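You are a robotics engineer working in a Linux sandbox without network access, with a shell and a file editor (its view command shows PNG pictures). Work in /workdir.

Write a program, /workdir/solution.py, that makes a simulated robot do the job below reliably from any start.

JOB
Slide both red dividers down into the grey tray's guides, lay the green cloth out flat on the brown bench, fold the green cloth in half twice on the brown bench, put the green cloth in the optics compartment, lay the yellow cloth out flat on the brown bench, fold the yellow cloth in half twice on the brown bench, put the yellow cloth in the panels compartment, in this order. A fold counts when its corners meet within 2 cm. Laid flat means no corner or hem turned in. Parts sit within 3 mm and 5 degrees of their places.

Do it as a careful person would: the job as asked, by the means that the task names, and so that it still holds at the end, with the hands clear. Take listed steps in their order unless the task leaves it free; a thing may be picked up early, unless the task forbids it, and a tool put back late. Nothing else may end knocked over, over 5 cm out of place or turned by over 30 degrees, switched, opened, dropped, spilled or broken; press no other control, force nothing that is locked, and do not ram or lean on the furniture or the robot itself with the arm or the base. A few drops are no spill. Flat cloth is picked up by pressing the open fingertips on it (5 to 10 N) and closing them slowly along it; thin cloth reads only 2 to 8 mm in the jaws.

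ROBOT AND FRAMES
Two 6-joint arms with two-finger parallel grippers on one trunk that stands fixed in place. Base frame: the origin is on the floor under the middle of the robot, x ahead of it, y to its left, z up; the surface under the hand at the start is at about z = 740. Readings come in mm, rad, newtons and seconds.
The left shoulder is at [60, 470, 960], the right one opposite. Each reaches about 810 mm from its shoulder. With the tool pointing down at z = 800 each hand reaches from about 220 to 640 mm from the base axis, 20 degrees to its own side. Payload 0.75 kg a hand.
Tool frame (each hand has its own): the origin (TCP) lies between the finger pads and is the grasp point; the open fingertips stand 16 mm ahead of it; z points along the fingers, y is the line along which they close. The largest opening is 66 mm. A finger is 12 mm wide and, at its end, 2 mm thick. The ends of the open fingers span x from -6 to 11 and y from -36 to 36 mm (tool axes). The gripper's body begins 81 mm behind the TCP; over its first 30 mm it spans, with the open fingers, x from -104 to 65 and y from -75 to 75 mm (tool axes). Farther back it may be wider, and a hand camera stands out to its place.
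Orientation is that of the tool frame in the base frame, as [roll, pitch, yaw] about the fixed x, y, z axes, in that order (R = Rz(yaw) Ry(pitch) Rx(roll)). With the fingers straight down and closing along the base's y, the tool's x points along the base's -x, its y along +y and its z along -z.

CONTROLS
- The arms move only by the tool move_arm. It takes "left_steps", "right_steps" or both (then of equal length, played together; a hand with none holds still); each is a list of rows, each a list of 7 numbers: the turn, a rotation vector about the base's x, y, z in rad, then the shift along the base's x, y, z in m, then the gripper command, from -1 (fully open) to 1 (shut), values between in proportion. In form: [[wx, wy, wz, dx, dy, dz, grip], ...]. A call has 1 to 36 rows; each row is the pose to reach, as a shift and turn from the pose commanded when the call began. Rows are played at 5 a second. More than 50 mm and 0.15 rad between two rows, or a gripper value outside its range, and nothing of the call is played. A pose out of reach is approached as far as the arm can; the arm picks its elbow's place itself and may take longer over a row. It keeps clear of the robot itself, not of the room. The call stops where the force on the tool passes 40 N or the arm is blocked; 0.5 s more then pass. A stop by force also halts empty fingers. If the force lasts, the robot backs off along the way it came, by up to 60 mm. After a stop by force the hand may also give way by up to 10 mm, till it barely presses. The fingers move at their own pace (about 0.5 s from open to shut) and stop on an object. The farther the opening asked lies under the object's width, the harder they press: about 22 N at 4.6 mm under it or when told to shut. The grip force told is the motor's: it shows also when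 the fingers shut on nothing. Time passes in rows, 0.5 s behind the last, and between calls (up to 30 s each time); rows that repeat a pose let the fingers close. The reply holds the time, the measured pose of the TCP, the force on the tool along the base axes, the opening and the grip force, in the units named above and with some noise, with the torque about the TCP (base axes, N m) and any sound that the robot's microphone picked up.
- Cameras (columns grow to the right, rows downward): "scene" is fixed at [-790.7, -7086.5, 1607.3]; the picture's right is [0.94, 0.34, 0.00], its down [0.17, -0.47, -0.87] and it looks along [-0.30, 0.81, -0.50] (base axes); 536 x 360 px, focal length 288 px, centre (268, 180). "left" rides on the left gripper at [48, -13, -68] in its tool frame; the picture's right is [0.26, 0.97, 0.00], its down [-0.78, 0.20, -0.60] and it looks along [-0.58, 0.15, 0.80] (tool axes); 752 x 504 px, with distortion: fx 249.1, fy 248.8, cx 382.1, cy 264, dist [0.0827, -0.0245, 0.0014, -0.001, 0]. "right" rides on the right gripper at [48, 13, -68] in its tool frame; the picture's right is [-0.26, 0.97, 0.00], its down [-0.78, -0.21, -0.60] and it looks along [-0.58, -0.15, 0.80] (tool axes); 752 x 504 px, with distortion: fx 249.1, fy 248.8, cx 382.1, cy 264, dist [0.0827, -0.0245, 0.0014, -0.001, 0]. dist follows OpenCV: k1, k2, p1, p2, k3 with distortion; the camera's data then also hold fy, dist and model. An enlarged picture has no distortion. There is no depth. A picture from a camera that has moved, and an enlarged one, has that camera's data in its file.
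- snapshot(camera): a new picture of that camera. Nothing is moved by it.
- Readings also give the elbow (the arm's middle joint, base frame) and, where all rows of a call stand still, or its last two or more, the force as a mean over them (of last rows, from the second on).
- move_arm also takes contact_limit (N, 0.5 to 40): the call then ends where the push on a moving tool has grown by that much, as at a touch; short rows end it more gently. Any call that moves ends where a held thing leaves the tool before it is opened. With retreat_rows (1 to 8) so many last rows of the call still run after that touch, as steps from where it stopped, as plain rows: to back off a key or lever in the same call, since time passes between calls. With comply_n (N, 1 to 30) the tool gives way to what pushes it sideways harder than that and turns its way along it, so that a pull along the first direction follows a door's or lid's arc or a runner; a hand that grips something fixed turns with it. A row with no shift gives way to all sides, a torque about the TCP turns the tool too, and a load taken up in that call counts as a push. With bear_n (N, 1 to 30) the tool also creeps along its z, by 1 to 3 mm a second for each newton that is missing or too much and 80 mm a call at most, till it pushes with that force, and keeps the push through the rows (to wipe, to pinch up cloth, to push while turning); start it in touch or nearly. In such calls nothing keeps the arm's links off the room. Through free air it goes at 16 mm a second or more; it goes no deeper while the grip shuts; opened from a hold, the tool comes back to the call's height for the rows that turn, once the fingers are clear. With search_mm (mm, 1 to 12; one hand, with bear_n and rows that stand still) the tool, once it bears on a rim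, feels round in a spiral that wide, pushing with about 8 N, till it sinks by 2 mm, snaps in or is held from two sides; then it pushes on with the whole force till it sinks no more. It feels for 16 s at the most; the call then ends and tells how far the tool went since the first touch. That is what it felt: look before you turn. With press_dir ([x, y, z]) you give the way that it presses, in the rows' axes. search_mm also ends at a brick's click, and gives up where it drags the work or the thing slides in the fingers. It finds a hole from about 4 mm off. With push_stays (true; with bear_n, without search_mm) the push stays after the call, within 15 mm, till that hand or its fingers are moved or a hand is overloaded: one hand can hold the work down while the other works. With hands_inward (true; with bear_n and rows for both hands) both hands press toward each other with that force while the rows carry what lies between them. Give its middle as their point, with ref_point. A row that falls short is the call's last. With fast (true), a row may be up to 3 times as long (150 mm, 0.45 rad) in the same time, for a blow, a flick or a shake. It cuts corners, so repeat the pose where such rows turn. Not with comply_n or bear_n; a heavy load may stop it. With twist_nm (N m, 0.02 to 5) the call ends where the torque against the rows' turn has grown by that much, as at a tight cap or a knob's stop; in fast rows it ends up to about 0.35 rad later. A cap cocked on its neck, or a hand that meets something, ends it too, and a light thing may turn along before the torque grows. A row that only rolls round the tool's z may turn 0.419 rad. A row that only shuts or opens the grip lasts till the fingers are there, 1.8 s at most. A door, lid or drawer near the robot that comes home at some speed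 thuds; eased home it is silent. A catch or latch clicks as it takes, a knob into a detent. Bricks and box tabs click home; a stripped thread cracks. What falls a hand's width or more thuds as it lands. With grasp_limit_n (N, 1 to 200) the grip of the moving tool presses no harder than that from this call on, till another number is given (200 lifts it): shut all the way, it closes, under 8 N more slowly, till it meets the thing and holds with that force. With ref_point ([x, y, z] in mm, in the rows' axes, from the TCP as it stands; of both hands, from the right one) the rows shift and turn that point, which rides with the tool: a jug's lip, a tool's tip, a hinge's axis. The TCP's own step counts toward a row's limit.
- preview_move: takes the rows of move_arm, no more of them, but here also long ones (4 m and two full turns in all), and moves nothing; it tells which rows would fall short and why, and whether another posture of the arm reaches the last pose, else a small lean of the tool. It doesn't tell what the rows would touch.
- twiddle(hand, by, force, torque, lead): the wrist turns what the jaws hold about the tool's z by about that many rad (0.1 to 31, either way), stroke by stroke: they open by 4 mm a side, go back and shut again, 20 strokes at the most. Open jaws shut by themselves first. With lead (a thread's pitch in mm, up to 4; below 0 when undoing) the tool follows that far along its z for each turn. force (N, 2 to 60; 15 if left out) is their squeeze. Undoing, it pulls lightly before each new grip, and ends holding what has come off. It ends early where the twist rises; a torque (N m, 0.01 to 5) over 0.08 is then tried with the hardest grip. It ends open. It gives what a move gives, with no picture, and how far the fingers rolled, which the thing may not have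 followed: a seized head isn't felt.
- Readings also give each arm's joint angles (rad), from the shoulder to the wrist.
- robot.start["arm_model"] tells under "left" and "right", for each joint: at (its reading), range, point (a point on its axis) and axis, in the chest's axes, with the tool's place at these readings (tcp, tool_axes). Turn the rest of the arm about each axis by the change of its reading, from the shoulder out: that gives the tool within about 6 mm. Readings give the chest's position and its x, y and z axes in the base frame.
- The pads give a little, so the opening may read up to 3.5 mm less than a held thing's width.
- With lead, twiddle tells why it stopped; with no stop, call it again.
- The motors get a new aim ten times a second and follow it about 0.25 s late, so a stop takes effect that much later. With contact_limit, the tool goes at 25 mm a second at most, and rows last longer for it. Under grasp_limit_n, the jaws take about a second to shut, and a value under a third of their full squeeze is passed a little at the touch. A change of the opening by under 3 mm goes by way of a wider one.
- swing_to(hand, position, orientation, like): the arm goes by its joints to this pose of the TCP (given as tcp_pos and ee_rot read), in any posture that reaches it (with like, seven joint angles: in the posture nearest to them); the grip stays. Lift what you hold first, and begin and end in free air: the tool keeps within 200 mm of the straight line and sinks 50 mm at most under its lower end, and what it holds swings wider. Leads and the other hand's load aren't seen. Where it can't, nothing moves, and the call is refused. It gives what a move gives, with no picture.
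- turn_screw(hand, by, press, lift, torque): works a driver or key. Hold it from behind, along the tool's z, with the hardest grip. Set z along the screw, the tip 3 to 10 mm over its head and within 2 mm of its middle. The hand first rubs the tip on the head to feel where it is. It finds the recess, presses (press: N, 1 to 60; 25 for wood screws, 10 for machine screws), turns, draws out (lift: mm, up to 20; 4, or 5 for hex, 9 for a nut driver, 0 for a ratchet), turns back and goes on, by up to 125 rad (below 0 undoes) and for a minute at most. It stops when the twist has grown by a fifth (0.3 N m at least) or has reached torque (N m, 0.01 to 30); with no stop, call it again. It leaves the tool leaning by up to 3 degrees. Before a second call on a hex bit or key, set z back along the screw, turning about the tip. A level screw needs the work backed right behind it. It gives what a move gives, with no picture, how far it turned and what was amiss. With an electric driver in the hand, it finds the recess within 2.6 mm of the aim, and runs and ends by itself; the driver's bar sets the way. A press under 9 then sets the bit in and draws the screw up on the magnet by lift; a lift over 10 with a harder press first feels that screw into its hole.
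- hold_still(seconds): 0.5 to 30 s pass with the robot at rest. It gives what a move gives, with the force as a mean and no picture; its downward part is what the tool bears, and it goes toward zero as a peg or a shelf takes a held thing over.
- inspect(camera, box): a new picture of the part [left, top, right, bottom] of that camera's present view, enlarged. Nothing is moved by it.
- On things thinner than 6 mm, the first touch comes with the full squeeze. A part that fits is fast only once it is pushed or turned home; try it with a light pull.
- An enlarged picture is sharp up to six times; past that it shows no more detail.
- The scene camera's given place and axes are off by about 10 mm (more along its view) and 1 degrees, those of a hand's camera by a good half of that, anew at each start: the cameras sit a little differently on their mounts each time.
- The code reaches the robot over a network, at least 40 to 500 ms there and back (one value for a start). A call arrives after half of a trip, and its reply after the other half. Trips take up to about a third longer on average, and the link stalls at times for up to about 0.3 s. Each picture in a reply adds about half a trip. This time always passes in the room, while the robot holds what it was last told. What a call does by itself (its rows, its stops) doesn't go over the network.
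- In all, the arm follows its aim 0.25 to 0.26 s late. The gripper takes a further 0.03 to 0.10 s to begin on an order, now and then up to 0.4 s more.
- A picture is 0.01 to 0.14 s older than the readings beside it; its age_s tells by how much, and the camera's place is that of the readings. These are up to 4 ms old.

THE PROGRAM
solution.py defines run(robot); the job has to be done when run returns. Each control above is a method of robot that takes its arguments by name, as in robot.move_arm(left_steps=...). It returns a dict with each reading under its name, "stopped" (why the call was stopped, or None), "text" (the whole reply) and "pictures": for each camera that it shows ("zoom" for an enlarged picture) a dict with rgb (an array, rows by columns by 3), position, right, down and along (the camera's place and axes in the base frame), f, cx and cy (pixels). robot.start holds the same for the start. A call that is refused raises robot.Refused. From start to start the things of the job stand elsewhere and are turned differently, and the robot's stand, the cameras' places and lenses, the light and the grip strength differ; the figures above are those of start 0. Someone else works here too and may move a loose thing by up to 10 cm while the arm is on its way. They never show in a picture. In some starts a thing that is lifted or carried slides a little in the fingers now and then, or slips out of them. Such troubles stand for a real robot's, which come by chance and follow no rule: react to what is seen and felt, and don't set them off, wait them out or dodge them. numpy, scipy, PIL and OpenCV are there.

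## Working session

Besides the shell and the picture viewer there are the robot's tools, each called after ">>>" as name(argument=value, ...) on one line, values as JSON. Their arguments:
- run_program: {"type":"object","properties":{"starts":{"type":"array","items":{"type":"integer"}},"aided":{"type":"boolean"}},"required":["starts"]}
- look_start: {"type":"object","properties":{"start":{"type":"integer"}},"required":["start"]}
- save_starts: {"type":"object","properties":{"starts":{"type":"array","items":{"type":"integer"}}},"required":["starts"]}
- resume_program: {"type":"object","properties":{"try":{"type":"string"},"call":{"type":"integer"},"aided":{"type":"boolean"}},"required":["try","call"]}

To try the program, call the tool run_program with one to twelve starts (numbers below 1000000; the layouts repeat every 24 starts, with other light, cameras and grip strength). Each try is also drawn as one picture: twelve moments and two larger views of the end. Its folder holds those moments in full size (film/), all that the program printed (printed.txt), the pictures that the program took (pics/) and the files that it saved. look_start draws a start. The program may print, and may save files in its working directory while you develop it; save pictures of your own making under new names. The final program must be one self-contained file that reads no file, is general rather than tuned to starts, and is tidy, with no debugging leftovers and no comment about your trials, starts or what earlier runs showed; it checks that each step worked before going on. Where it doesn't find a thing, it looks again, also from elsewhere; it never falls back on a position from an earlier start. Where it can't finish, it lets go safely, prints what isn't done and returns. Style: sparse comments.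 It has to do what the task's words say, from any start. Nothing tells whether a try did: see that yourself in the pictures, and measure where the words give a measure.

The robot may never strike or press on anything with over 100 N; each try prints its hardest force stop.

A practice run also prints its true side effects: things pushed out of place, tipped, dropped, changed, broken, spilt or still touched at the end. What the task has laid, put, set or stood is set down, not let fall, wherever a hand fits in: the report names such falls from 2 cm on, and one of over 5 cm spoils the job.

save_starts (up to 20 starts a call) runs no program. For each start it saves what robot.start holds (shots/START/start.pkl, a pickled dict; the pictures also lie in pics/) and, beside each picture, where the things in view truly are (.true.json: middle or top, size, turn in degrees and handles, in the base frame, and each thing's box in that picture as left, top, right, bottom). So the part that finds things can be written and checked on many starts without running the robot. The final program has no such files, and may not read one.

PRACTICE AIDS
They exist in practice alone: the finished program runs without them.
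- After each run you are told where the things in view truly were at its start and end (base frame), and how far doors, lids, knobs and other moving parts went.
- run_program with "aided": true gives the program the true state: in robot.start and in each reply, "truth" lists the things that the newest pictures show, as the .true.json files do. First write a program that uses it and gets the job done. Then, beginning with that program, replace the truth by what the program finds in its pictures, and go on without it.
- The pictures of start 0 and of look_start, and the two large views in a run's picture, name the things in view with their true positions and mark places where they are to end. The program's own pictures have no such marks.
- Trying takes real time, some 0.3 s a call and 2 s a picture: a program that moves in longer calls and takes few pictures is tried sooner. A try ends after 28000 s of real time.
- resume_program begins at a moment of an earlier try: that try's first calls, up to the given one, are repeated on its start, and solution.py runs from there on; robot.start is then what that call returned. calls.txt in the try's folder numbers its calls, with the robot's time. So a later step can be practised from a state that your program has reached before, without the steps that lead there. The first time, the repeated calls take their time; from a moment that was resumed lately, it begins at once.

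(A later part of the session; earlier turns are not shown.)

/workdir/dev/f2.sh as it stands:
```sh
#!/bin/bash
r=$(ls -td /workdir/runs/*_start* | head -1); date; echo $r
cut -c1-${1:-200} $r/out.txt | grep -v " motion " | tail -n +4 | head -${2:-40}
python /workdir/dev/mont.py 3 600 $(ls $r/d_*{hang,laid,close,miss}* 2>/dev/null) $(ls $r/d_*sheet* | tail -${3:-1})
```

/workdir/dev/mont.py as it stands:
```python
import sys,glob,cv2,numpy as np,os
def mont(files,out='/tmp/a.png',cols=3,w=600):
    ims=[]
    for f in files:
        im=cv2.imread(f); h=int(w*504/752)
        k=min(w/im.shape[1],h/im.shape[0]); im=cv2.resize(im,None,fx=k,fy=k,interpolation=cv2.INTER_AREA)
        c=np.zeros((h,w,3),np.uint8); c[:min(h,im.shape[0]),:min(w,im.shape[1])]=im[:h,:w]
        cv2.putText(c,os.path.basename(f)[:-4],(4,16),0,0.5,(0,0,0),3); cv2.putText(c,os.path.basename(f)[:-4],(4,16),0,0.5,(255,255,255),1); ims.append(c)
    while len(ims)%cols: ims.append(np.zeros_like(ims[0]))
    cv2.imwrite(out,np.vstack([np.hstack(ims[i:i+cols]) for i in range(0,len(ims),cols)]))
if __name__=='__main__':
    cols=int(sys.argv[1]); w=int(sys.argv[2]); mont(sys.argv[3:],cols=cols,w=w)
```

```bash
cd /workdir; dev/f2.sh
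```

```text
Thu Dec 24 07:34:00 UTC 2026
/workdir/runs/096_start12
[403s c9 r57] closed [([-2.1, -2.0, 4.9], 6.6)]
[405s c10 r60] took [('l', 2.1, 0, 0.13)]
[405s c11 r61] took l[317, 2, 15]w2.1 [[285, -7, 21], [292, 7, 34], [275, 233, 1], [274, 230, 1]] 0.48 34.0
[412s c13 r76] drawn l[319, -112, 113]w2.1 [[284, -115, 109], [291, -100, 119], [262, 82, 1], [260, 78, 1]] 0.41 121.0
[419s c20 r92] turned l[299, 74, 16]w2.1 [[264, 66, 19], [267, 80, 30], [262, 79, 1], [260, 76, 1]] 0.25 33.0
[424s c24 r98] released l[295, 110, 91]w50.0 r[216, -140, 270]w65.5 [[261, 79, 3], [256, 84, 1], [262, 79, 1], [260, 76, 1]] 0.26 34.0
[424s c24 r98] RES F2 raw max 9 pairs [2. 4.] open 0.26 top 34.0
[428s c27 r101] look green area 0.255 sure 1.00 sides [132. 137. 136. 124.] gaps [15.7  2.6  4.8  1.5] [[391, 91], [259, 88], [265, -48], [400, -33]]
[428s c27 r101]    truth [[261, 79, 3], [256, 84, 1], [262, 79, 1], [260, 76, 1]] 0.26 34.0
[428s c28 r101] folded? 2 [ 1.  6.  5. -7.] [16.  3.  5.  1.] 2.54
[428s c28 r101] RES F2 False max 9 pairs [2. 4.] open 0.26 top 34.0 07:33:47
```

View /tmp/a.png

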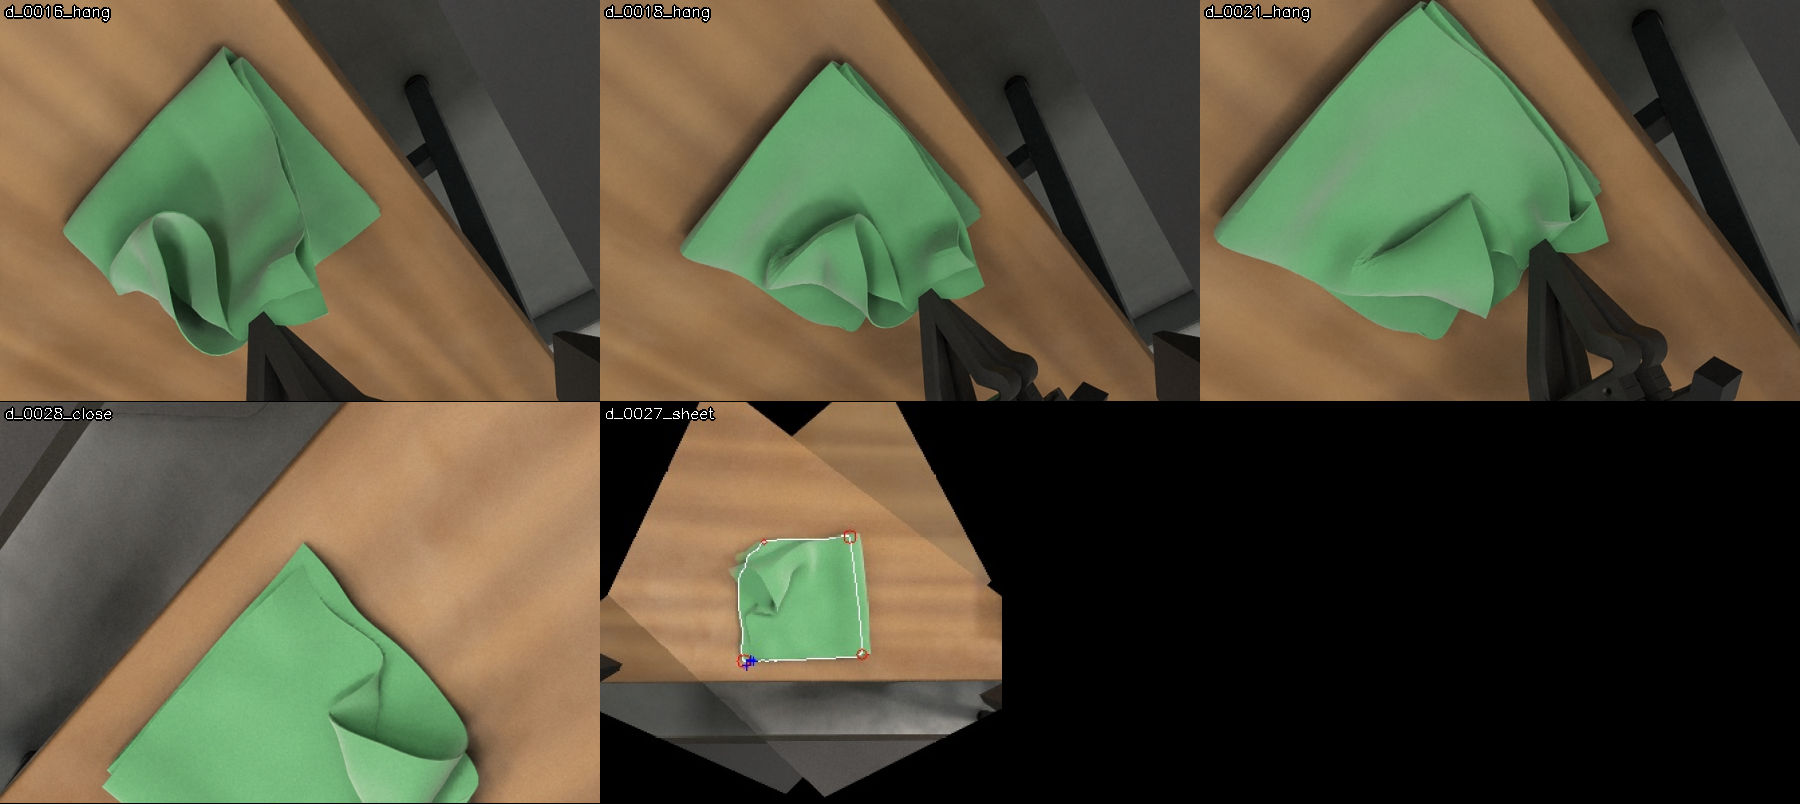

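```bash
cd /workdir; printf "base='064_start12',do='2',where=(342,100),sq={'in':54}\n" > dev/queue.txt
```

```text
(no output)
```

>>> resume_program(try="095_start12", call=217, aided=true)

```text
start 12: the program ran to its end; ended at 428 s after 29 calls; force stops 0; side effects: none; picture: runs/097_start12/film.png
truly, at the start (base frame, mm): divider middle [387.0, 73.0, 762.0], turned -81.0 degrees; divider middle [535.0, -1.0, 762.0], turned -42.0 degrees; green cloth middle [315.0, 253.0, 753.0], its own corners [[338.0, 246.0, 741.0], [279.0, 180.0, 754.0], [306.0, 153.0, 745.0], [390.0, 354.0, 743.0]], 33% lying open; optics compartment top [365.0, -310.0, 744.0], turned -90.0 degrees; yellow cloth middle [563.0, 255.0, 760.0], its own corners [[509.0, 357.0, 741.0], [535.0, 262.0, 740.0], [546.0, 169.0, 741.0], [670.0, 231.0, 742.0]], 26% lying open; panels compartment top [589.0, -310.0, 744.0], turned -90.0 degrees; cloth tray middle [477.0, -310.0, 757.0], turned -90.0 degrees
truly, at the end (base frame, mm): divider middle [499.0, -309.0, 766.0], turned -90.0 degrees; divider middle [457.0, -310.0, 766.0], turned -90.0 degrees; green cloth middle [334.0, 15.0, 744.0], its own corners [[273.0, 69.0, 743.0], [269.0, 78.0, 742.0], [272.0, 73.0, 741.0], [271.0, 68.0, 741.0]], 27% lying open; brown bench top [585.0, 0.0, 740.0], turned -90.0 degrees; optics compartment top [365.0, -310.0, 744.0], turned -90.0 degrees; yellow cloth middle [673.0, 362.0, 753.0], its own corners [[601.0, 372.0, 742.0], [598.0, 330.0, 752.0], [687.0, 365.0, 741.0], [729.0, 279.0, 742.0]], 25% lying open; panels compartment top [589.0, -310.0, 744.0], turned -90.0 degrees
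```

```bash
cd /workdir; dev/f2.sh
```

```text
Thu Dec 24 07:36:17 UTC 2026
/workdir/runs/097_start12
[404s c10 r19] closed [([-0.3, -1.7, 9.4], 1.8)]
[405s c11 r22] took [('l', 2.1, 0, 0.2)]
[405s c12 r23] took l[330, -1, 16]w2.1 [[287, -14, 17], [285, -17, 29], [275, 234, 1], [274, 230, 1]] 0.47 29.0
[413s c14 r44] drawn l[332, -116, 119]w2.1 [[286, -115, 104], [284, -115, 125], [274, 70, 1], [273, 67, 1]] 0.39 128.0
[419s c21 r71] turned l[328, 63, 13]w2.1 [[284, 57, 25], [285, 73, 31], [272, 73, 1], [271, 68, 1]] 0.25 35.0
[424s c25 r82] released l[325, 98, 88]w50.4 r[226, -138, 272]w65.5 [[273, 69, 3], [269, 78, 2], [272, 73, 1], [271, 68, 1]] 0.27 34.0
[424s c25 r82] RES F2 raw max 10 pairs [3. 5.] open 0.27 top 34.0
[428s c28 r85] look green area 0.259 sure 1.00 sides [131. 141. 135. 124.] gaps [9.9 4.2 6.5 1.7] [[403, 82], [272, 83], [277, -57], [412, -42]]
[428s c28 r85]    truth [[273, 69, 3], [269, 78, 2], [272, 73, 1], [271, 68, 1]] 0.27 34.0
[428s c29 r86] folded? 2 [ 0. 10.  4. -7.] [10.  4.  7.  2.] 2.72
[428s c29 r86] RES F2 True max 10 pairs [3. 5.] open 0.27 top 34.0 07:36:00
```

View /tmp/a.png

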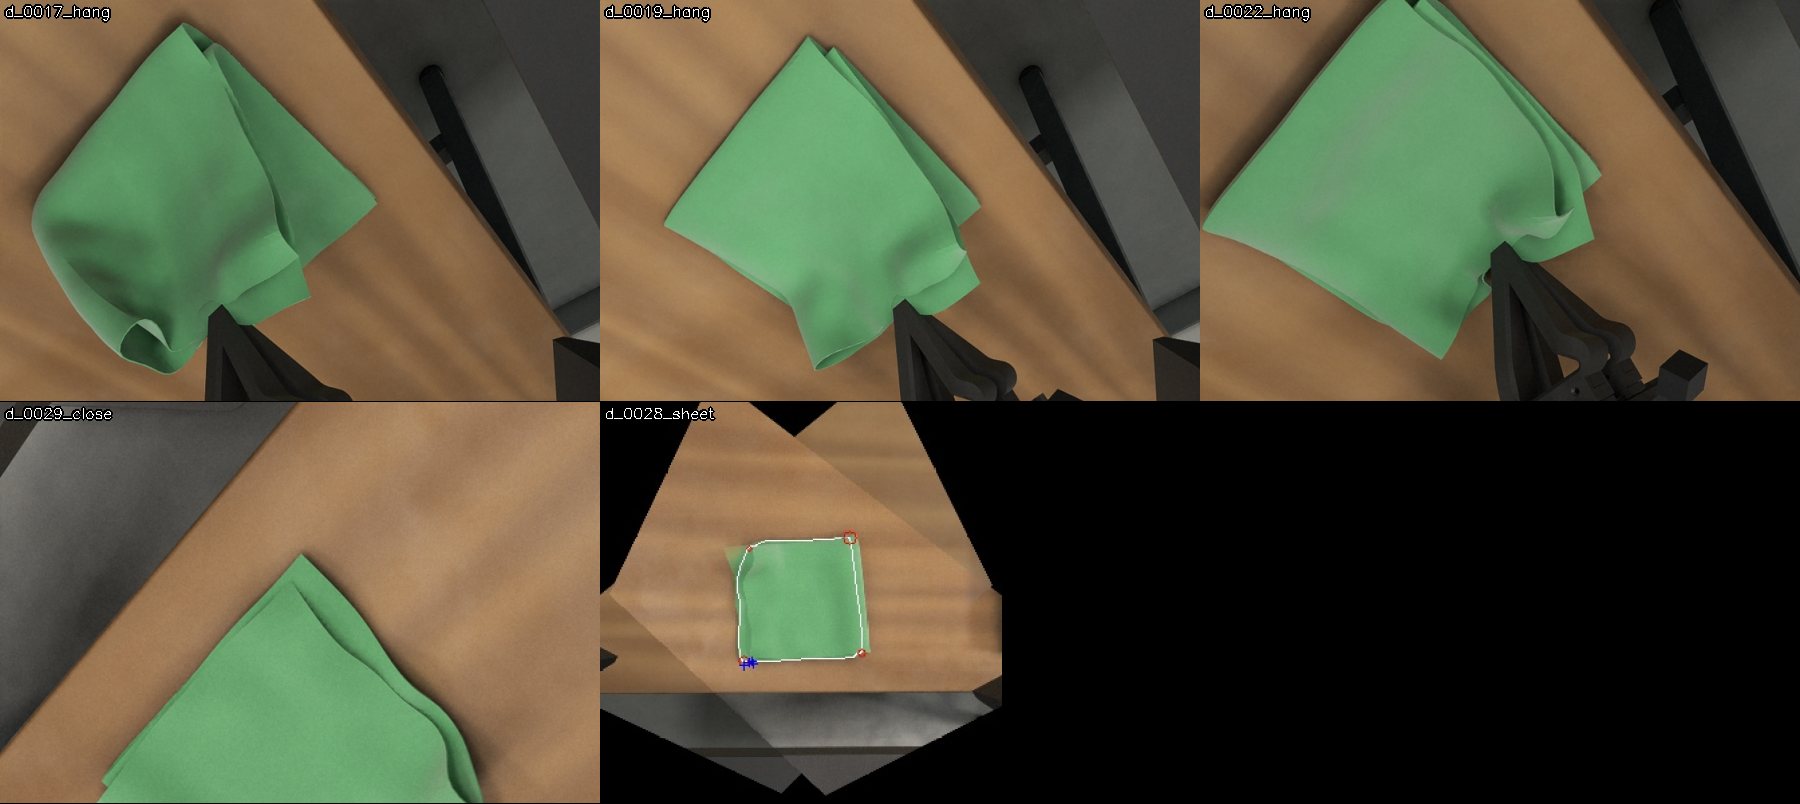

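```bash
cd /workdir; cat src/p2_view.py | sed -n 1,140p
```

```text
# Silhouette edges of the finger on the tool's +y side, with the jaws shut.
FINGER_EDGES = np.array([[[17.2, 22.2, -30], [8.1, 1.9, 16]],
                         [[8.1, 0, 16], [-1.8, 0, 16]],
                         [[-1.8, 0, 16], [-22.2, 5.7, -40]]])
FINGER_PARTS = [np.array([[8.1, 0, 16], [8.1, 2, 16], [-1.8, 0, 16], [17.2, 22.2, -30], [17, 5, -30],
                          [-22.2, 5.7, -40], [-20, 25, -40]]),
                np.array([[15, 5, -22], [16, 20, -24], [21, 6, -33], [21, 28, -33], [26, 7, -44], [26, 36, -44],
                          [26, 7, -56], [26, 38, -56], [-22.2, 5.7, -40], [-34, 8, -70], [-30, 40, -70]], float)]


def sample(image, pixels):
    x = np.clip(np.rint(pixels[..., 0]), 0, image.shape[1] - 1).astype(int)
    y = np.clip(np.rint(pixels[..., 1]), 0, image.shape[0] - 1).astype(int)
    return image[y, x]


def disc(radius):
    return cv2.getStructuringElement(cv2.MORPH_ELLIPSE, (2 * int(radius) + 1,) * 2)


def grown(mask, radius):
    return cv2.dilate(mask.astype(np.uint8), disc(radius)) > 0


def shrunk(mask, radius):
    return cv2.erode(mask.astype(np.uint8), disc(radius)) > 0


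def opened(mask, radius):
    return grown(shrunk(mask, radius), radius)


def blobs(mask, least=1):
    """The connected parts of a mask, the largest first."""
    count, labels, stats, _ = cv2.connectedComponentsWithStats(mask.astype(np.uint8))
    order = sorted(range(1, count), key=lambda i: -stats[i, cv2.CC_STAT_AREA])
    return [labels == i for i in order[:12] if stats[i, cv2.CC_STAT_AREA] >= least]


def contours(mask, mode=cv2.RETR_LIST):
    return [c[:, 0].astype(float) for c in cv2.findContours(mask.astype(np.uint8), mode, cv2.CHAIN_APPROX_NONE)[0]]


def edge_points(mask, strength, stride):
    """Sub-pixel points on the straighter parts of a mask's outline, and their outward normals."""
    points, normals = [np.zeros((0, 2))], [np.zeros((0, 2))]
    for contour in contours(mask):
        if len(contour) >= 30:
            tangent = np.roll(contour, -4, 0) - np.roll(contour, 4, 0)
            keep = (norm(tangent) > 6.5) & (contour > 5).all(1) & (contour < np.array(mask.shape[::-1]) - 6).all(1)
            points.append(contour[keep][::stride])
            normals.append(across(unit(tangent))[keep][::stride])
    points, normals = np.vstack(points), np.vstack(normals)
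    offsets = np.arange(-4, 4.1, 0.5)
    probes = points[:, None] + normals[:, None] * offsets[:, None]
    drop = np.maximum(-np.diff(map_coordinates(strength, [probes[..., 1], probes[..., 0]], order=1)), 0)
    drop = np.maximum(drop - 0.4 * drop.max(1, keepdims=True), 0) + 1e-9
    return points + normals * (drop @ (offsets[:-1] + 0.25) / drop.sum(1))[:, None], normals


def finger_segments(width):
    near = FINGER_EDGES + [0, width / 2, 0]
    return np.concatenate([near, (near * [1, -1, 1])[:, ::-1]])


class Edges:
    """Edge points as rays in the camera's frame, each with the normal of its edge."""

    def __init__(self, rays, normals):
        self.rays, self.normals = rays, normals

    def misses(self, segments, p, R):
        a, b = (segments[:, 0] - p) @ R, (segments[:, 1] - p) @ R
        planes = unit(np.cross(a, b))
        beside = (self.rays @ np.cross(planes, a).T > 0) & (self.rays @ np.cross(b, planes).T > 0)
        return np.where(beside & (self.normals @ planes.T > 0.85), np.abs(self.rays @ planes.T), np.inf)

    def match(self, segments, p, R, tolerance):
        """The rays that lie near one of the projected segments, and which one each does."""
        misses = self.misses(segments, p, R)
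        near = misses.min(1) < tolerance
        return self.rays[near], misses.argmin(1)[near]

    def without(self, segments, p, R, tolerance):
        far = self.misses(segments, p, R).min(1) >= tolerance
        return Edges(self.rays[far], self.normals[far])


def edge_misses(rays, which, segments, p, R):
    return (rays * (unit(np.cross(segments[:, 0] - p, segments[:, 1] - p)) @ R)[which]).sum(1)


def evened(which, most=10):
    """Weights that keep a long edge from counting for more than a few points."""
    return np.minimum(1, most / np.bincount(which, minlength=1)[which])


def fit_box(box, sights, spread, tolerances, hollow=False):
    """Fits a box to (edges, p, R) sights; spread is that of its shifts and turns in its own axes.

    With hollow, the edges are those of the background, and face into the box.
    """
    def placed(x):
        return box.moved(box.R @ x[:3], box.R @ x[3:])

    x, matches = np.zeros(6), []
    for tolerance in tolerances:
        now, matches = placed(x), []
        for edges, p, R in sights:
            outline = now.outline(p)[:, ::-1 if hollow else 1]
            matches.append((*edges.match(now.corners()[outline], p, R, tolerance), outline, p, R))

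        def residuals(y):
            corners = placed(y).corners()
            return np.concatenate([edge_misses(rays, which, corners[outline], p, R)
                                   for rays, which, outline, p, R in matches])

        x = robust_fit(residuals, x, spread, tolerance / 4, steps=2,
                       weight=np.concatenate([evened(match[1], 6) for match in matches]))
    return placed(x), np.concatenate([np.bincount(match[1], minlength=6) for match in matches])


class View:
    """A hand camera's picture with its true pose."""

    def __init__(self, picture, arm):
        self.arm, self.rgb, self.width = arm, picture["rgb"], arm.width
        self.K = np.array([[picture["f"], 0, picture["cx"]], [0, picture.get("fy", picture["f"]), picture["cy"]],
                           [0, 0, 1.0]])
        self.dist = np.array(picture.get("dist", np.zeros(5)), float)
        self.told = np.array(picture["position"], float), camera_axes(picture)
        self.posture = arm.posture(arm.q)
        self.known_masks = None
        self.place()

    def place(self):
        self.p, self.R = self.arm.true_camera(self.posture, *self.told, self.arm.errors)

    def colours(self):
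        """The smoothed picture, its log red/green and green/blue ratios, and its brightness."""
```

```bash
cd /workdir; cat src/p5*.py src/p6*.py
```

```text
GRIP_INSET = 48.0
GRIP_DEPTH = 22.0


def red_edges(view, others=()):
    """The outline of what is red, but for that of these other dividers."""
    image, masks = view.colours()[0], view.masks()
    points, normals = edge_points(masks["red"], image[..., 0] - 1.25 * image[..., 1], 2)
    outside = points + 4 * normals
    keep = ~sample(view.fingers(3) | masks["green"] | masks["yellow"], outside)
    edges = view.edges(points[keep], normals[keep])
    for box in others:
        edges = edges.without(box.corners()[box.outline(view.p)], view.p, view.R, 3.5 / norm(box.centre - view.p))
    return edges


def fit_held(box, pose, sights):
    """A divider in the fingers: where it was, unless a slid or turned one explains clearly more."""
    fits = [(1.12, fit_box(box, sights, [1.5, 0.5, 1.2, 0.02, 0.015, 0.008], (0.02, 0.01, 0.005))[0])]
    for angle in (0, 0.12, -0.12, 0.3, -0.3):
        turn = pose[1][:, 1] * angle
        guess = box.moved((rot(turn) - np.eye(3)) @ (box.centre - pose[0] + 10 * pose[1][:, 2]), turn)
        fits.append((1, fit_box(guess, sights, [8, 0.3, 6, 0.01, 0.12, 0.005], (0.12, 0.06, 0.03, 0.015, 0.008, 0.004))[0]))

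    def support(fit):
        which = [edges.match(fit.corners()[fit.outline(p)], p, R, 0.006)[1] for edges, p, R in sights]
        return np.sqrt(np.bincount(np.concatenate(which), minlength=1)).sum()

    trace("fit_held", [round(support(fit), 1) for _, fit in fits])  #dbg
    return max(fits, key=lambda fit: fit[0] * support(fit[1]))[1]


def red_share(box, views):
    """The share of the box that shows red, of what no finger hides."""
    inner = np.array([[x, y, z] for x in np.linspace(-0.93, 0.93, 15) for y in (-0.4, 0.4) for z in (-0.7, 0, 0.7)])
    red = seen = 0
    for view in views:
        pixels = view.project(box.centre + (inner * box.half) @ box.R.T)
        masks = view.masks()
        clear = view.shows(pixels) & ~sample(view.fingers(3) | masks["green"] | masks["yellow"], pixels)
        red, seen = red + sample(masks["red"], pixels)[clear].sum(), seen + clear.sum()
    return red / max(seen, 20)


def stands(box):
    return abs(box.R[2, 2]) > 0.94


def find_dividers(views, bench):
    """The dividers that the views show, standing or lying, as boxes."""
    plan = Plan(bench.centre, np.ptp(bench.corners(), axis=0)[:2] / 2, 3)
    heights = (8, 22, 38, 55)
    red, seen = np.zeros((2, len(heights)) + plan.xy.shape[:2])
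    for view in views:
        masks = view.masks()
        clear = ~(view.fingers(3) | masks["green"] | masks["yellow"])
        for i, height in enumerate(heights):
            laid = plan.lookup(view, height)
            red[i] += laid(masks["red"])
            seen[i] += laid(clear)
    filled = (red >= 0.7 * seen) & (red >= 1)
    sights = [(red_edges(view), view.p, view.R) for view in views]
    standing, flat = np.eye(3), rot(vec(np.pi / 2, 0, 0))
    found = []
    for cases, least in (([(filled[:3].all(0), standing, 22)], 0.88),
                         ([(filled[0], flat, 7), (filled[1], flat, 24), (filled[2], flat, 40),
                           (filled[1:3].all(0), standing, 30), (filled[2:].all(0), standing, 52)], 0.7)):
        boxes = [fit_box(guess, sights, [15, 6, 6, 0.3, 0.1, 0.1], (0.06, 0.03, 0.015, 0.008, 0.005))[0]
                 for footprint, *pose in cases for guess in divider_guesses(plan, footprint, *pose)]
        boxes = [box for box in boxes if red_share(box, views) > 0.8]
        while boxes and len(found) < 2:
            support, share, box = max(((*explained(box, sights), box) for box in boxes), key=lambda fit: fit[0] * fit[1] ** 2)
            trace("candidate", box.centre, box.R[2], support, share)  #dbg
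            boxes.remove(box)
            if support > 40 and share > least and all(norm(other.centre - box.centre) > 25 for other in found):
                found.append(box)
                sights = [(edges.without(box.corners()[box.outline(p)], p, R, 0.012), p, R) for edges, p, R in sights]
        if len(found) == 2:
            break
    trace("dividers", [(b.centre, round(np.degrees(heading(b.R[:, 0])), 1), round(b.R[2, 2], 2)) for b in found])  #dbg
    return found


def divider_guesses(plan, footprint, posture, height):
    for blob in blobs(footprint, 60)[:3]:
        xy = plan.xy[blob]
        for _ in range(2):
            if len(xy) >= 60:
                centre, yaw, reach = longest_strip(xy, 2 * np.abs(posture[1]) @ DIVIDER_HALF)
                for along in (reach[0] + DIVIDER_HALF[0], reach[1] - DIVIDER_HALF[0]):
                    guess = Box(raised(centre + direction(yaw) * along, height), rot_z(yaw) @ posture, DIVIDER_HALF)
                    yield guess
                xy = xy[guess.clearance(xy) > 8]


def explained(box, sights):
    """How many edge points lie right on a box's outline, and their share of those round it."""
    counts = [sum(len(edges.match(box.corners()[box.outline(p)], p, R, tolerance)[0]) for edges, p, R in sights)
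              for tolerance in (0.005, 0.04)]
    return counts[0], counts[0] / max(counts[1], 1)


def longest_strip(xy, width):
    """The middle, heading and ends of the strip of this width that holds most of the points."""
    best = (0,)
    for yaw in np.arange(0, np.pi, 0.03):
        side = np.sort(xy @ across(direction(yaw)))
        counts = np.searchsorted(side, side + width) - np.arange(len(side))
        if counts.max() > best[0]:
            best = counts.max(), yaw, side[counts.argmax()] + width / 2
    _, yaw, side = best
    inside = xy[np.abs(xy @ across(direction(yaw)) - side) <= width / 2 + 0.1]
    along = (inside - inside.mean(0)) @ direction(yaw)
    return inside.mean(0), yaw, (along.min(), along.max())


def cloth_near(views, points, radius=14):
    """Whether most views that show the surroundings of one of these points show cloth there."""
    ring = points[:, None, :2] + radius * direction(np.arange(8) * np.pi / 4)
    cloth = seen = 0
    for view in views:
        pixels, masks = view.project(raised(ring, 6)), view.masks()
        shown = [sample(mask, pixels) & view.shows(pixels) for mask in (masks["green"] | masks["yellow"], masks["wood"])]
        cloth, seen = cloth + shown[0], seen + (shown[0] | shown[1])
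    return bool((cloth > 0.75 * seen).any())
CARRY_HEIGHT = 57.0
GUIDE_HEIGHT = 29.0
ROUNDS = 8
# Steps into the guides: shift along, and place and depth of the leading lower edge; roll.
ENTRY = [(0, -4, 5, 0.27), (3.5, -4, 5.5, 0.27), (-3.5, -3.5, 6, 0.27), (0, -2, 6.5, 0.27), (0, 3.5, 9, 0.27),
         (0, 2, 13, 0.1), (0, 0, 16, 0)]


def in_hand(box, pose):
    return Box((box.centre - pose[0]) @ pose[1], pose[1].T @ box.R, box.half)


def in_world(held, pose):
    return Box(pose[0] + pose[1] @ held.centre, pose[1] @ held.R, held.half)


def hand_for(held, box):
    """The hand's pose that puts the held thing where this box is."""
    R = box.R @ held.R.T
    return box.centre - R @ held.centre, R


def upright(xy, yaw, foot=0.0):
    return Box(raised(xy, foot + DIVIDER_HALF[2]), rot_z(yaw), DIVIDER_HALF)


def ends(box):
    return box.centre + np.outer([1, -1], box.R[:, 0]) * DIVIDER_HALF[0]


def gap_to(box, other):
    return min(norm(ends(box) - ends(other)).max(), norm(ends(box) - ends(other)[::-1]).max())


def in_guides(box, slot, height=2.5):
    """Whether a divider stands in this slot with neither end more than this above its seat."""
    along, aside, above = np.abs(slot.local(ends(box))).max(0)
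    return stands(box) and along < DIVIDER_HALF[0] + 7 and aside < 8 and above < height


class DividerWork:
    def __init__(self, cell, views):
        self.cell, self.held = cell, None
        self.take_stock(views)

    def slot(self, side):
        tray = self.cell.scene.tray
        return upright(tray.centre + side * SLOT_OFFSET * tray.R[:, 0], heading(tray.R[:, 1]), TRAY_FLOOR - BENCH_Z)

    def take_stock(self, views):
        self.views = views
        found = find_dividers(views, self.cell.scene.bench)
        self.loose = [box for box in found if self.cell.scene.tray.clearance(box.centre) > 0]
        self.empty = [1, -1]
        if len(self.loose) < 2:
            self.check_tray()

    def check_tray(self):
        """Looks into the tray from two sides and presses down what stands high in its guides."""
        cell, arm = self.cell, self.cell.right
        for attempt in range(4):
            views = cell.look_into_tray()
            sights = [(red_edges(view), view.p, view.R) for view in views]
            fitted = {side: fit_box(self.slot(side), sights, [1.5, 1.5, 10, 0.02, 0.08, 0.01],
                                    (0.06, 0.03, 0.015, 0.008, 0.004)) for side in (1, -1)}
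            fitted = {side: box for side, (box, support) in fitted.items() if support.sum() > 40
                      and red_share(box, views) > 0.65 and in_guides(box, self.slot(side), GUIDE_HEIGHT - 3)}
            trace("in tray", {side: self.slot(side).local(ends(box)) for side, box in fitted.items()}, [(t["centre"], t["tilt"]) for t in truth("divider")])  #dbg
            [trace_box(view, *fitted.values()) for view in views]  #dbg
            high = [box for side, box in fitted.items() if not in_guides(box, self.slot(side))]
            if not high or attempt == 3:
                break
            for box in high:
                self.press_down(arm, box)
        self.empty = [side for side in (1, -1) if side not in fitted or not in_guides(fitted[side], self.slot(side))]
        self.loose = [box for box in self.loose if cell.scene.tray.clearance(box.centre) > 0] + high
        if len(self.loose) < len(self.empty):
            self.loose += [box for box in find_dividers(views, cell.scene.bench) if cell.scene.tray.clearance(box.centre) <= 0
                           and all(norm(box.centre - other.centre) > 15 for other in fitted.values())]

    def press_down(self, arm, box):
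        cell = self.cell
        spot = box.centre + (max(ends(box), key=lambda end: end[2]) - box.centre) * 0.7 + UP * DIVIDER_HALF[2]
        R = tool_rotation(arm.bearing(spot) + wrap(heading(box.R[:, 1]) - arm.bearing(spot), np.pi))
        cell.go({arm: (spot + 12 * UP, R, 0)}, rest=1)
        cell.settle({arm: (spot + 8 * UP, R)})
        cell.move({arm: [(raised(spot, TRAY_FLOOR - BENCH_Z + 2 * DIVIDER_HALF[2] - 12), R)]}, step=4, rest=1)
        cell.move({arm: [(spot + 30 * UP, R)]}, step=15)

    def run(self):
        for _ in range(ROUNDS):
            try:
                if self.empty:
                    self.advance()
                    if not self.empty:
                        self.check_tray()
                if not self.empty:
                    return
            except Failure as failure:
                trace("FAIL", failure)  #dbg
                self.recover()
        raise Failure("the dividers aren't both in their guides")

    def recover(self):
        for arm in self.cell.arms:
            if self.held and arm.opening == 0 and arm.width > 7:
                box = in_world(self.held, arm.pose)
                if self.cell.scene.tray.clearance(box.centre) > 0 or box.corners()[:, 2].min() > TRAY_FLOOR + GUIDE_HEIGHT + 5:
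                    self.cell.move({arm: [(raised(arm.tip, CARRY_HEIGHT + 25), arm.pose[1])]}, step=12)
                    with suppress(Failure):
                        self.set_aside(arm)
        self.held = None
        self.cell.let_go()
        self.take_stock(self.cell.look_round())

    def advance(self):
        """Puts one divider in, or brings it to where the right hand can take it."""
        cell = self.cell
        for arm in (cell.right, cell.left):
            grips = [(grip[0], box) for box in self.loose if stands(box) for grip in [self.grip(arm, box)] if grip]
            if grips:
                break
        else:
            raise Failure("no divider can be taken")
        self.pick(arm, min(grips, key=lambda option: option[0])[1])
        if arm is cell.right:
            self.insert(arm, self.empty[0])
        else:
            self.set_aside(arm)

    def grip(self, arm, box):
        """Cost, tip and orientation of the plainest way to take a standing divider, or None."""
        axis, options = unit(box.R[:2, 0]), []
        others = [other for other in self.loose if other is not box]
        if self.cell.scene.tray.clearance(box.centre) > -20:
            others.append(self.cell.scene.tray)
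        for way in (axis, -axis):
            for inset in (GRIP_INSET, 32, 68, 88, 18):
                tip = box.centre - np.r_[way, 0] * (DIVIDER_HALF[0] - inset) + UP * (DIVIDER_HALF[2] - GRIP_DEPTH)
                fingers = tip[:2] + np.outer([-18, 18], across(way))
                room = min([other.clearance(fingers).min() for other in others] + [30])
                cost = abs(inset - GRIP_INSET) / 80 + max(0, 20 - room) / 8 + 2 * cloth_near(self.views, fingers)
                options += [(cost + abs(along) + 3 * abs(aside), tip, heading(way), along * way + aside * across(way))
                            for along in np.arange(-3, 4) * 0.15 for aside in np.arange(-3, 4) * 0.1
                            if abs(aside) < 0.25 or arm is self.cell.left]
        for cost, tip, yaw, lean in sorted(options, key=lambda option: option[0]):
            R = tool_rotation(yaw, lean)
            if arm.ease(tip + 70 * UP, R) > 0 and min(arm.ease(tip + h * UP, R, exact=True) for h in (0, 70)) > 0.2:
                return cost, tip, R
        return None

    def others(self):
        return self.loose + [self.slot(side) for side in (1, -1) if side not in self.empty]

    def refit(self, box, view, spread):
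        found, support = fit_box(box, [(red_edges(view, self.others()), view.p, view.R)], spread,
                                 (0.12, 0.06, 0.03, 0.015, 0.008, 0.004))
        share = red_share(found, [view])
        trace("refit", box.local(found.centre), np.degrees(rotvec(box.R.T @ found.R)), support, share)  #dbg
        trace_box(view, box, found)  #dbg
        if support.sum() < 30 or share < 0.45:
            raise Failure("the divider isn't where it should be")
        return found

    def pick(self, arm, box):
        cell = self.cell
        self.loose.remove(box)
        for _ in range(3):
            grip = self.grip(arm, box)
            if grip is None:
                raise Failure("the divider is out of reach")
            _, tip, R = grip
            cell.park(cell.other(arm))
            cell.go({arm: (tip + 50 * UP, R, 44)}, rest=1)
            before, box = box, self.refit(box, cell.snap(arm), [10, 10, 1.5, 0.01, 0.02, 0.1])
            if gap_to(before, box) < 8:
                break
        tip = box.centre + box.R[:, 0] * box.local(tip)[0] + UP * (DIVIDER_HALF[2] - GRIP_DEPTH)
        if not cell.move({arm: [(tip + 30 * UP, R, 34), (tip, R)]}, step=12, rest=1):
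            raise Failure("the fingers met something over the divider")
        cell.set_opening({arm: 0}, rows=3)
        trace("grasp", arm.name, arm.width, arm.tip - tip, yaw_and_lean(R)[1], box.local(tip))  #dbg
        if not 7 < arm.width < 16:
            raise Failure("the fingers missed the divider")
        held = in_hand(box, arm.pose)
        side, along = vec(0, np.sign(held.R[1, 1]), 0), unit(held.R[:, 0] * [1, 0, 1])
        self.held = Box(held.centre * [1, 0, 1], np.stack([along, side, np.cross(along, side)], 1), DIVIDER_HALF)
        lift = max(CARRY_HEIGHT + BENCH_Z - box.corners()[:, 2].min(), 20)
        cell.move({arm: [(tip + lift * UP, R)]}, step=14, rest=1)
        if self.check_hold(arm).corners()[:, 2].min() < BENCH_Z + 20:
            raise Failure("the divider didn't come up")

    def carry(self, arm, boxes, **options):
        return self.cell.move({arm: [hand_for(self.held, box) for box in boxes]}, rest=1, **options)

    def check_hold(self, arm, view=None):
        """Measures how the divider sits in the fingers, and gives its place."""
        if arm.width < 7:
            raise Failure("the divider slipped out")
        view = view or self.cell.snap(arm)
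        seen = fit_held(in_world(self.held, arm.pose), arm.pose, [(red_edges(view, self.others()), view.p, view.R)])
        trace_box(view, in_world(self.held, arm.pose), seen)  #dbg
        if red_share(seen, [view]) < 0.45:
            raise Failure("the divider has turned in the fingers")
        self.held = in_hand(seen, arm.pose)
        trace("held", self.held.centre, "world", seen.centre, np.degrees(rotvec(seen.R)), [(t["centre"], t["yaw"], t["tilt"]) for t in truth("divider")])  #dbg
        return seen

    def half_turn(self, arm, place):
        """No turn or a half turn of the place, whichever the hand takes better."""
        def merit(turn):
            tip, R = hand_for(self.held, place.moved(UP * CARRY_HEIGHT, turn))
            return 6 * min(arm.ease(tip, R), 0.6) - abs(arm.joints(tip - R @ TIP, R)[0][5] - arm.q[5]) / 2

        return max((0 * UP, np.pi * UP), key=merit)

    def insert(self, arm, side):
        cell = self.cell
        turn = self.half_turn(arm, self.slot(side))
        shifts = [0, 3, -3, 0, 5.5, -5.5]
        for _ in range(8):
            self.carry(arm, [self.slot(side).moved(UP * (CARRY_HEIGHT - 4), turn)], step=28)
            view = cell.snap(arm)
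            self.check_hold(arm, view)
            if cell.scene.track_tray([view]) < 10 and shifts \
                    and self.enter(arm, self.slot(side).moved(shifts.pop(0) * self.slot(side).R[:, 0], turn)):
                break
        else:
            raise Failure("the divider doesn't go into its guides")
        here = in_world(self.held, arm.pose)
        self.carry(arm, [upright(here.centre, heading(here.R[:, 0]), TRAY_FLOOR - BENCH_Z - 2)], step=5)
        self.release(arm)
        self.empty.remove(side)

    def enter(self, arm, slot):
        """Dips one lower edge into the guides, slides it up to their ribs and rights the divider."""
        inward = np.sign((arm.shoulder - slot.centre) @ slot.R[:, 1])
        edge = DIVIDER_HALF * [0, inward, -1]

        def place(along, aside, depth, roll):
            R = slot.R @ rot(vec(-inward * roll, 0, 0))
            return Box(slot.centre + slot.R @ (edge + [along, inward * aside, GUIDE_HEIGHT - depth]) - R @ edge, R, slot.half)

        over = place(0, ENTRY[0][1], -6, ENTRY[0][3])
        self.carry(arm, [over.moved(8 * UP), over], step=10, turn=0.08)
        self.cell.settle({arm: hand_for(self.held, over)}, within=1.3, tries=2)
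        trace("over", over.local(in_world(self.held, arm.pose).centre))  #dbg
        free = self.carry(arm, [place(*step) for step in ENTRY], step=3.5, turn=0.05)
        trace("entered", slot.local(ends(in_world(self.held, arm.pose))), arm.force)  #dbg
        if free and arm.width > 7 and in_guides(in_world(self.held, arm.pose), slot, GUIDE_HEIGHT - 8):
            return True
        self.cell.move({arm: [(arm.tip + 28 * UP, arm.pose[1])]}, step=10)
        return False

    def release(self, arm):
        self.cell.set_opening({arm: 28}, rows=2)
        self.cell.move({arm: [(arm.tip + 35 * UP, arm.pose[1]), (arm.tip + 75 * UP, arm.pose[1], 50)]}, step=18, rest=1)
        self.held = None

    def set_aside(self, arm):
        """Stands the held divider on a free place that both hands reach."""
        cell, options = self.cell, []
        for x in range(300, 561, 20):
            for y in range(-120, 121, 20):
                for yaw in np.arange(-3, 3) * np.pi / 3 + np.pi / 2:
                    points = vec(x, y) + np.outer(np.linspace(-90, 90, 7), direction(yaw))
                    room = min([other.clearance(points).min() for other in self.loose + [cell.scene.tray]]
                               + [-cell.scene.bench.clearance(points).max(), 45])
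                    far = norm(points[2:5] - cell.right.shoulder[:2]).min()
                    options.append((max(far, 560) - 6 * room + 20 * abs(np.cos(yaw)), yaw, points))
        for _, yaw, points in sorted(options, key=lambda option: option[0]):
            place = upright(points[3], yaw)
            if min(arm.ease(*hand_for(self.held, place.moved(UP * h))) for h in (0, CARRY_HEIGHT)) > 0.3 \
                    and not cloth_near(self.views, points):
                break
        else:
            raise Failure("there is no place for the divider")
        self.carry(arm, [place.moved(UP * CARRY_HEIGHT)], step=28)
        self.check_hold(arm)
        self.carry(arm, [place.moved(UP * 10)], step=15)
        self.carry(arm, [place.moved(-UP * 2)], step=4)
        self.release(arm)
        self.loose.append(self.refit(place, cell.snap(arm), [3, 3, 4, 0.03, 0.05, 0.03]))
```

```bash
cd /workdir; sed -n 1,75p runs/090_start4/out.txt | cut -c1-260; sed -n 140,175p src/p2_view.py
```

```text
[35s c27 r62] mount left (np.int64(200), array([ 3.1 ,  7.67, -3.02,  0.  ,  0.01,  0.  ]))
[35s c27 r62] mount right (np.int64(201), array([ 0.92,  0.29, -9.99, -0.  , -0.01,  0.  ]))
[35s c27 r64] scene [586.53   0.66 725.  ] [600.17 349.23  15.  ] 1.57 [ 478.88 -310.09  757.  ] 0.0 px 0.07 0.93
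[35s c27 r65] candidate [349.69  -3.22 762.67] [ 0.02 -0.01  1.  ] 437 0.99
[35s c27 r65] candidate [537.33 -47.99 760.66] [ 0.   -0.02  1.  ] 317 0.99
[35s c27 r65] dividers [(array([349.69,  -3.22, 762.67]), np.float64(77.9), np.float64(1.0)), (array([537.33, -47.99, 760.66]), np.float64(159.7), np.float64(1.0))]
[43s c30 r74] refit [-0.7  -0.43 -1.53] [-0.59  0.56 -0.24] [134  16 118   1   6  19] 1.0
[47s c32 r78] grasp right 11.2 [0.9  1.77 0.74] [0. 0.] [-40.81  -0.     0.  ]
[49s c34 r81] fit_held [np.float64(31.0), np.float64(31.0), np.float64(31.0), np.float64(31.0), np.float64(27.9), np.float64(24.4)]
[49s c34 r81] held [-38.48   0.36  -0.25] world [347.85  -8.74 812.43] [-0.71  0.4  78.52] [([346.0, -9.0, 812.0], 78.0, 1), ([535.0, -49.0, 762.0], 160.0, 0)]
[53s c36 r85] fit_held [np.float64(27.4), np.float64(27.4), np.float64(27.4), np.float64(27.4), np.float64(27.4), np.float64(27.4)]
[53s c36 r85] held [-38.33   0.29   0.5 ] world [ 501.94 -311.66  823.26] [ 0.26 -0.17 89.63] [([500.0, -312.0, 824.0], 89.0, 0), ([535.0, -49.0, 762.0], 160.0, 0)]
[53s c36 r85] tray [ 478.52 -310.04  757.  ] 0.04 [93  4 34] 0.99 0.43 [([477.0, -310.0, 757.0], -90.0)]
[56s c38 r87] over [ 0.26  0.67 -0.05]
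[60s c39 r92] entered [[ 90.4    0.49  13.4 ]
 [-88.6   -0.43  13.65]] [-4.2 -1.4 -0.7]
[70s c44 r99] refit [0.21 0.96 0.65] [ 1.01 -0.09  0.23] [126   5 123  11   6   5] 1.0
[74s c46 r101] grasp right 11.2 [ 2.69 -3.14 -5.13] [0.21 0.14] [41.29 -0.   -0.  ]
[76s c48 r104] fit_held [np.float64(29.5), np.float64(29.5), np.float64(29.5), np.float64(29.5), np.float64(29.5), np.float64(29.5)]
[76s c48 r104] held [-38.31  -0.02  -0.97] world [533.23 -49.56 820.18] [ -3.32 -14.86 159.24] [([498.0, -309.0, 766.0], 90.0, 0), ([531.0, -50.0, 820.0], 160.0, 11)]
[79s c50 r107] fit_held [np.float64(31.0), np.float64(31.0), np.float64(31.0), np.float64(31.0), np.float64(31.0), np.float64(31.0)]
[79s c50 r107] held [-38.24  -0.01  -1.6 ] world [ 457.52 -311.36  822.95] [ 0.18  0.34 89.71] [([498.0, -309.0, 766.0], 90.0, 0), ([455.0, -311.0, 822.0], 90.0, 0)]
[79s c50 r107] tray [ 478.71 -309.85  757.  ] 0.02 [ 2 85  6] 0.84 0.34 [([477.0, -310.0, 757.0], -90.0)]
[83s c53 r111] over [ 0.43 -1.62 -0.03]
[88s c54 r115] entered [[ 94.09  -4.36  22.9 ]
 [-84.9   -5.62  21.75]] [-4.2 -1.4 11.5]
[90s c57 r118] fit_held [np.float64(15.1), np.float64(31.5), np.float64(31.5), np.float64(29.0), np.float64(31.5), np.float64(19.1)]
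[90s c57 r118] held [-37.36  -0.12   5.93] world [ 458.54 -310.05  811.01] [ 7.02 -7.84 89.76] [([498.0, -309.0, 766.0], 90.0, 0), ([457.0, -310.0, 812.0], 90.0, 10)]
[90s c57 r118] tray [ 474.84 -310.33  757.  ] 0.01 [ 4 91  5] 0.9 3.93 [([477.0, -310.0, 757.0], -90.0)]
[92s c58 r120] over [ 0.55 -0.01  1.04]
[96s c59 r123] entered [[ 90.42  -3.75  20.28]
 [-88.58  -4.42  20.62]] [-2.7 -3.4  6.7]
[109s c66 r133] tray [ 479.11 -309.77  757.  ] -0.03 [ 39  22 119  42 137  41  41  22] 1.0 4.39 [([477.0, -310.0, 757.0], -90.0)]
[109s c66 r133] in tray {1: array([[ 89.95,  -2.22,  -0.43],
       [-89.05,  -1.6 ,  -1.11]]), -1: array([[ 92.14,  -0.69,  20.72],
       [-85.34,   0.4 ,  -2.54]])} [([498.0, -309.0, 766.0], 0), ([458.0, -305.0, 781.0], 10)]
[128s c73 r144] tray [ 479.19 -309.9   757.  ] -0.03 [132  42  34  21  40  23 122  42] 1.0 0.16 [([477.0, -310.0, 757.0], -90.0)]
[128s c73 r144] in tray {1: array([[ 89.95,  -2.21,  -0.77],
       [-89.05,  -1.51,  -1.02]]), -1: array([[ 96.4 ,   2.25,  -0.24],
       [-82.5 ,  -1.08,   4.76]])} [([499.0, -309.0, 766.0], 1), ([456.0, -302.0, 766.0], 91)]
[146s c81 r155] tray [ 479.26 -309.94  757.  ] -0.02 [132  42  33  22  44  22 120  41] 1.0 0.12 [([477.0, -310.0, 757.0], -90.0)]
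[146s c81 r155] in tray {1: array([[ 89.94,  -2.12,  -0.73],
       [-89.06,  -1.47,  -0.68]]), -1: array([[ 96.08,   2.29,  -0.09],
       [-82.86,  -0.81,   3.71]])} [([499.0, -309.0, 766.0], 1), ([456.0, -302.0, 766.0], 91)]
[165s c89 r166] tray [ 479.72 -309.78  757.  ] 0.07 [128  42  33  22  42  23 120  41] 1.0 0.77 [([477.0, -310.0, 757.0], -90.0)]
[165s c89 r166] in tray {1: array([[ 89.94,  -2.2 ,  -0.59],
       [-89.05,  -0.98,  -1.03]])} [([499.0, -309.0, 766.0], 1), ([456.0, -302.0, 766.0], 91)]
[165s c89 r166] candidate [ 458.18 -302.59  765.91] [ 0.11 -0.87  0.47] 372 0.9
[165s c89 r166] candidate [ 502.01 -309.31  765.18] [ 0.   -0.03  1.  ] 346 0.9
[165s c89 r166] dividers [(array([ 458.18, -302.59,  765.91]), np.float64(80.6), np.float64(0.47)), (array([ 502.01, -309.31,  765.18]), np.float64(89.6), np.float64(1.0))]
[165s c89 r166] FAIL no divider can be taken
[182s c102 r182] tray [ 479.24 -309.92  757.  ] -0.03 [45 34 48 22 49 22  2 40 49 16 40 29  1 12  4 55 33 21  8] 0.79 0.82 [([477.0, -310.0, 757.0], -90.0)]
[182s c102 r183] candidate [ 458.41 -302.83  766.04] [0.17 0.97 0.15] 545 0.92
[182s c102 r183] candidate [ 501.87 -309.38  765.02] [ 0.01 -0.02  1.  ] 405 0.96
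[182s c102 r183] dividers [(array([ 458.41, -302.83,  766.04]), np.float64(79.7), np.float64(0.15)), (array([ 501.87, -309.38,  765.02]), np.float64(90.1), np.float64(1.0))]
[192s c106 r190] tray [ 479.27 -309.82  757.  ] -0.03 [141  41  34  22  44  22 124  40] 1.0 0.1 [([477.0, -310.0, 757.0], -90.0)]
[192s c106 r190] in tray {1: array([[ 89.99,  -2.04,  -0.43],
       [-89.01,  -1.57,  -1.06]]), -1: array([[ 96.35,   1.68,   0.18],
       [-82.63,  -0.19,   1.98]])} [([499.0, -309.0, 766.0], 1), ([456.0, -302.0, 766.0], 91)]
[198s c110 r196] labels [0.95 0.18] [0.15 0.88]
[204s c114 r201] look yellow area 0.196 sure 1.00 sides [ 57. 231. 103. 183.] gaps [ 5.   1.1  8.2 33.6] [[593, 364], [537, 357], [600, 135], [678, 202]]
[204s c114 r201]    truth [[528, 356, 6], [576, 287, 0], [599, 141, 1], [637, 280, 10]] 0.22 47.0
[204s c114 r201] park [641.53 360.66] 195.2
[218s c118 r224] closed [([1.9, -2.0, 5.3], 5.8)]
[220s c119 r228] took [('l', 1.6, -40, 0.45)]
[239s c127 r259] look yellow area 0.144 sure 1.00 sides [ 77. 114. 119.  99.] gaps [11.9 14.6  7.5  5.9] [[679, 405], [628, 463], [538, 392], [631, 318]]
[239s c127 r259]    truth [[580, 364, 0], [619, 365, 1], [672, 396, 1], [563, 421, 38]] 0.16 61.0
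[242s c130 r262] look green area 0.235 sure 1.00 sides [107. 142. 127. 134.] gaps [ 4.6  5.3 14.7  2.4] [[436, 412], [333, 441], [276, 311], [400, 284]]
[242s c130 r262]    truth [[343, 343, 0], [303, 294, 21], [335, 329, 67], [438, 408, 1]] 0.26 67.0
[256s c136 r275] closed [([0.2, 3.1, 2.4], 1.6)]
[257s c137 r278] took [('l', 1.8, 26, 0.3)]
[266s c140 r299] hang 327.79 [204, 311, 218, -19]
[280s c146 r320] look green area 0.413 sure 1.00 sides [128. 357. 228. 116.] gaps [12.5 29.8 45.1  2.5] [[469, 206], [409, 319], [269, -9], [473, 90]]
[280s c146 r320]    truth [[476, 77, 1], [306, 13, 1], [353, 86, 1], [436, 289, 32]] 0.43 51.0
[280s c146 r320] pair 0.22 [([323.0, 50.0], 44, 0.98), ([421.0, 279.0], 38, 0.32)]
        """The smoothed picture, its log red/green and green/blue ratios, and its brightness."""
        image = cv2.GaussianBlur(self.rgb.astype(np.float32), (0, 0), 0.9) + 4
        return image, np.log(image[..., 0] / image[..., 1]), np.log(image[..., 1] / image[..., 2]), image.max(2)

    def rays(self, pixels):
        if not len(pixels):
            return np.zeros((0, 3))
        flat = cv2.undistortPointsIter(np.array(pixels, float).reshape(-1, 1, 2), self.K, self.dist, None, None,
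                                       (3, 30, 1e-6))[:, 0]
        return unit(np.c_[flat, np.ones(len(flat))])

    def pixels(self, local):
        depth = np.maximum(local[..., 2], 1e-3)
        x, y = local[..., 0] / depth, local[..., 1] / depth
        r = np.minimum(x * x + y * y, 3.6)
        k1, k2, p1, p2, k3 = self.dist
        bent = np.stack([x * k + 2 * p1 * x * y + p2 * (r + 2 * x * x), y * k + p1 * (r + 2 * y * y) + 2 * p2 * x * y], -1)
        return bent * np.diag(self.K)[:2] + self.K[:2, 2]

    def project(self, points):
        return self.pixels((points - self.p) @ self.R)

    def shows(self, pixels, margin=2):
        return ((pixels >= margin) & (pixels <= np.array(self.rgb.shape[1::-1]) - 1 - margin)).all(-1)

    def on_plane(self, pixels, height=0.0):
        rays = self.rays(pixels) @ self.R.T
        return self.p + rays * ((BENCH_Z + height - self.p[2]) / np.minimum(rays[:, 2], -1e-3))[:, None]

    def fingers(self, margin=3):
        mask = np.zeros(self.rgb.shape[:2], np.uint8)
        p, R = self.arm.mount
        for side in (1, -1):
            for part in FINGER_PARTS:
                local = ((part + [0, self.width / 2, 0]) * [1, side, 1] - p) @ R
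```

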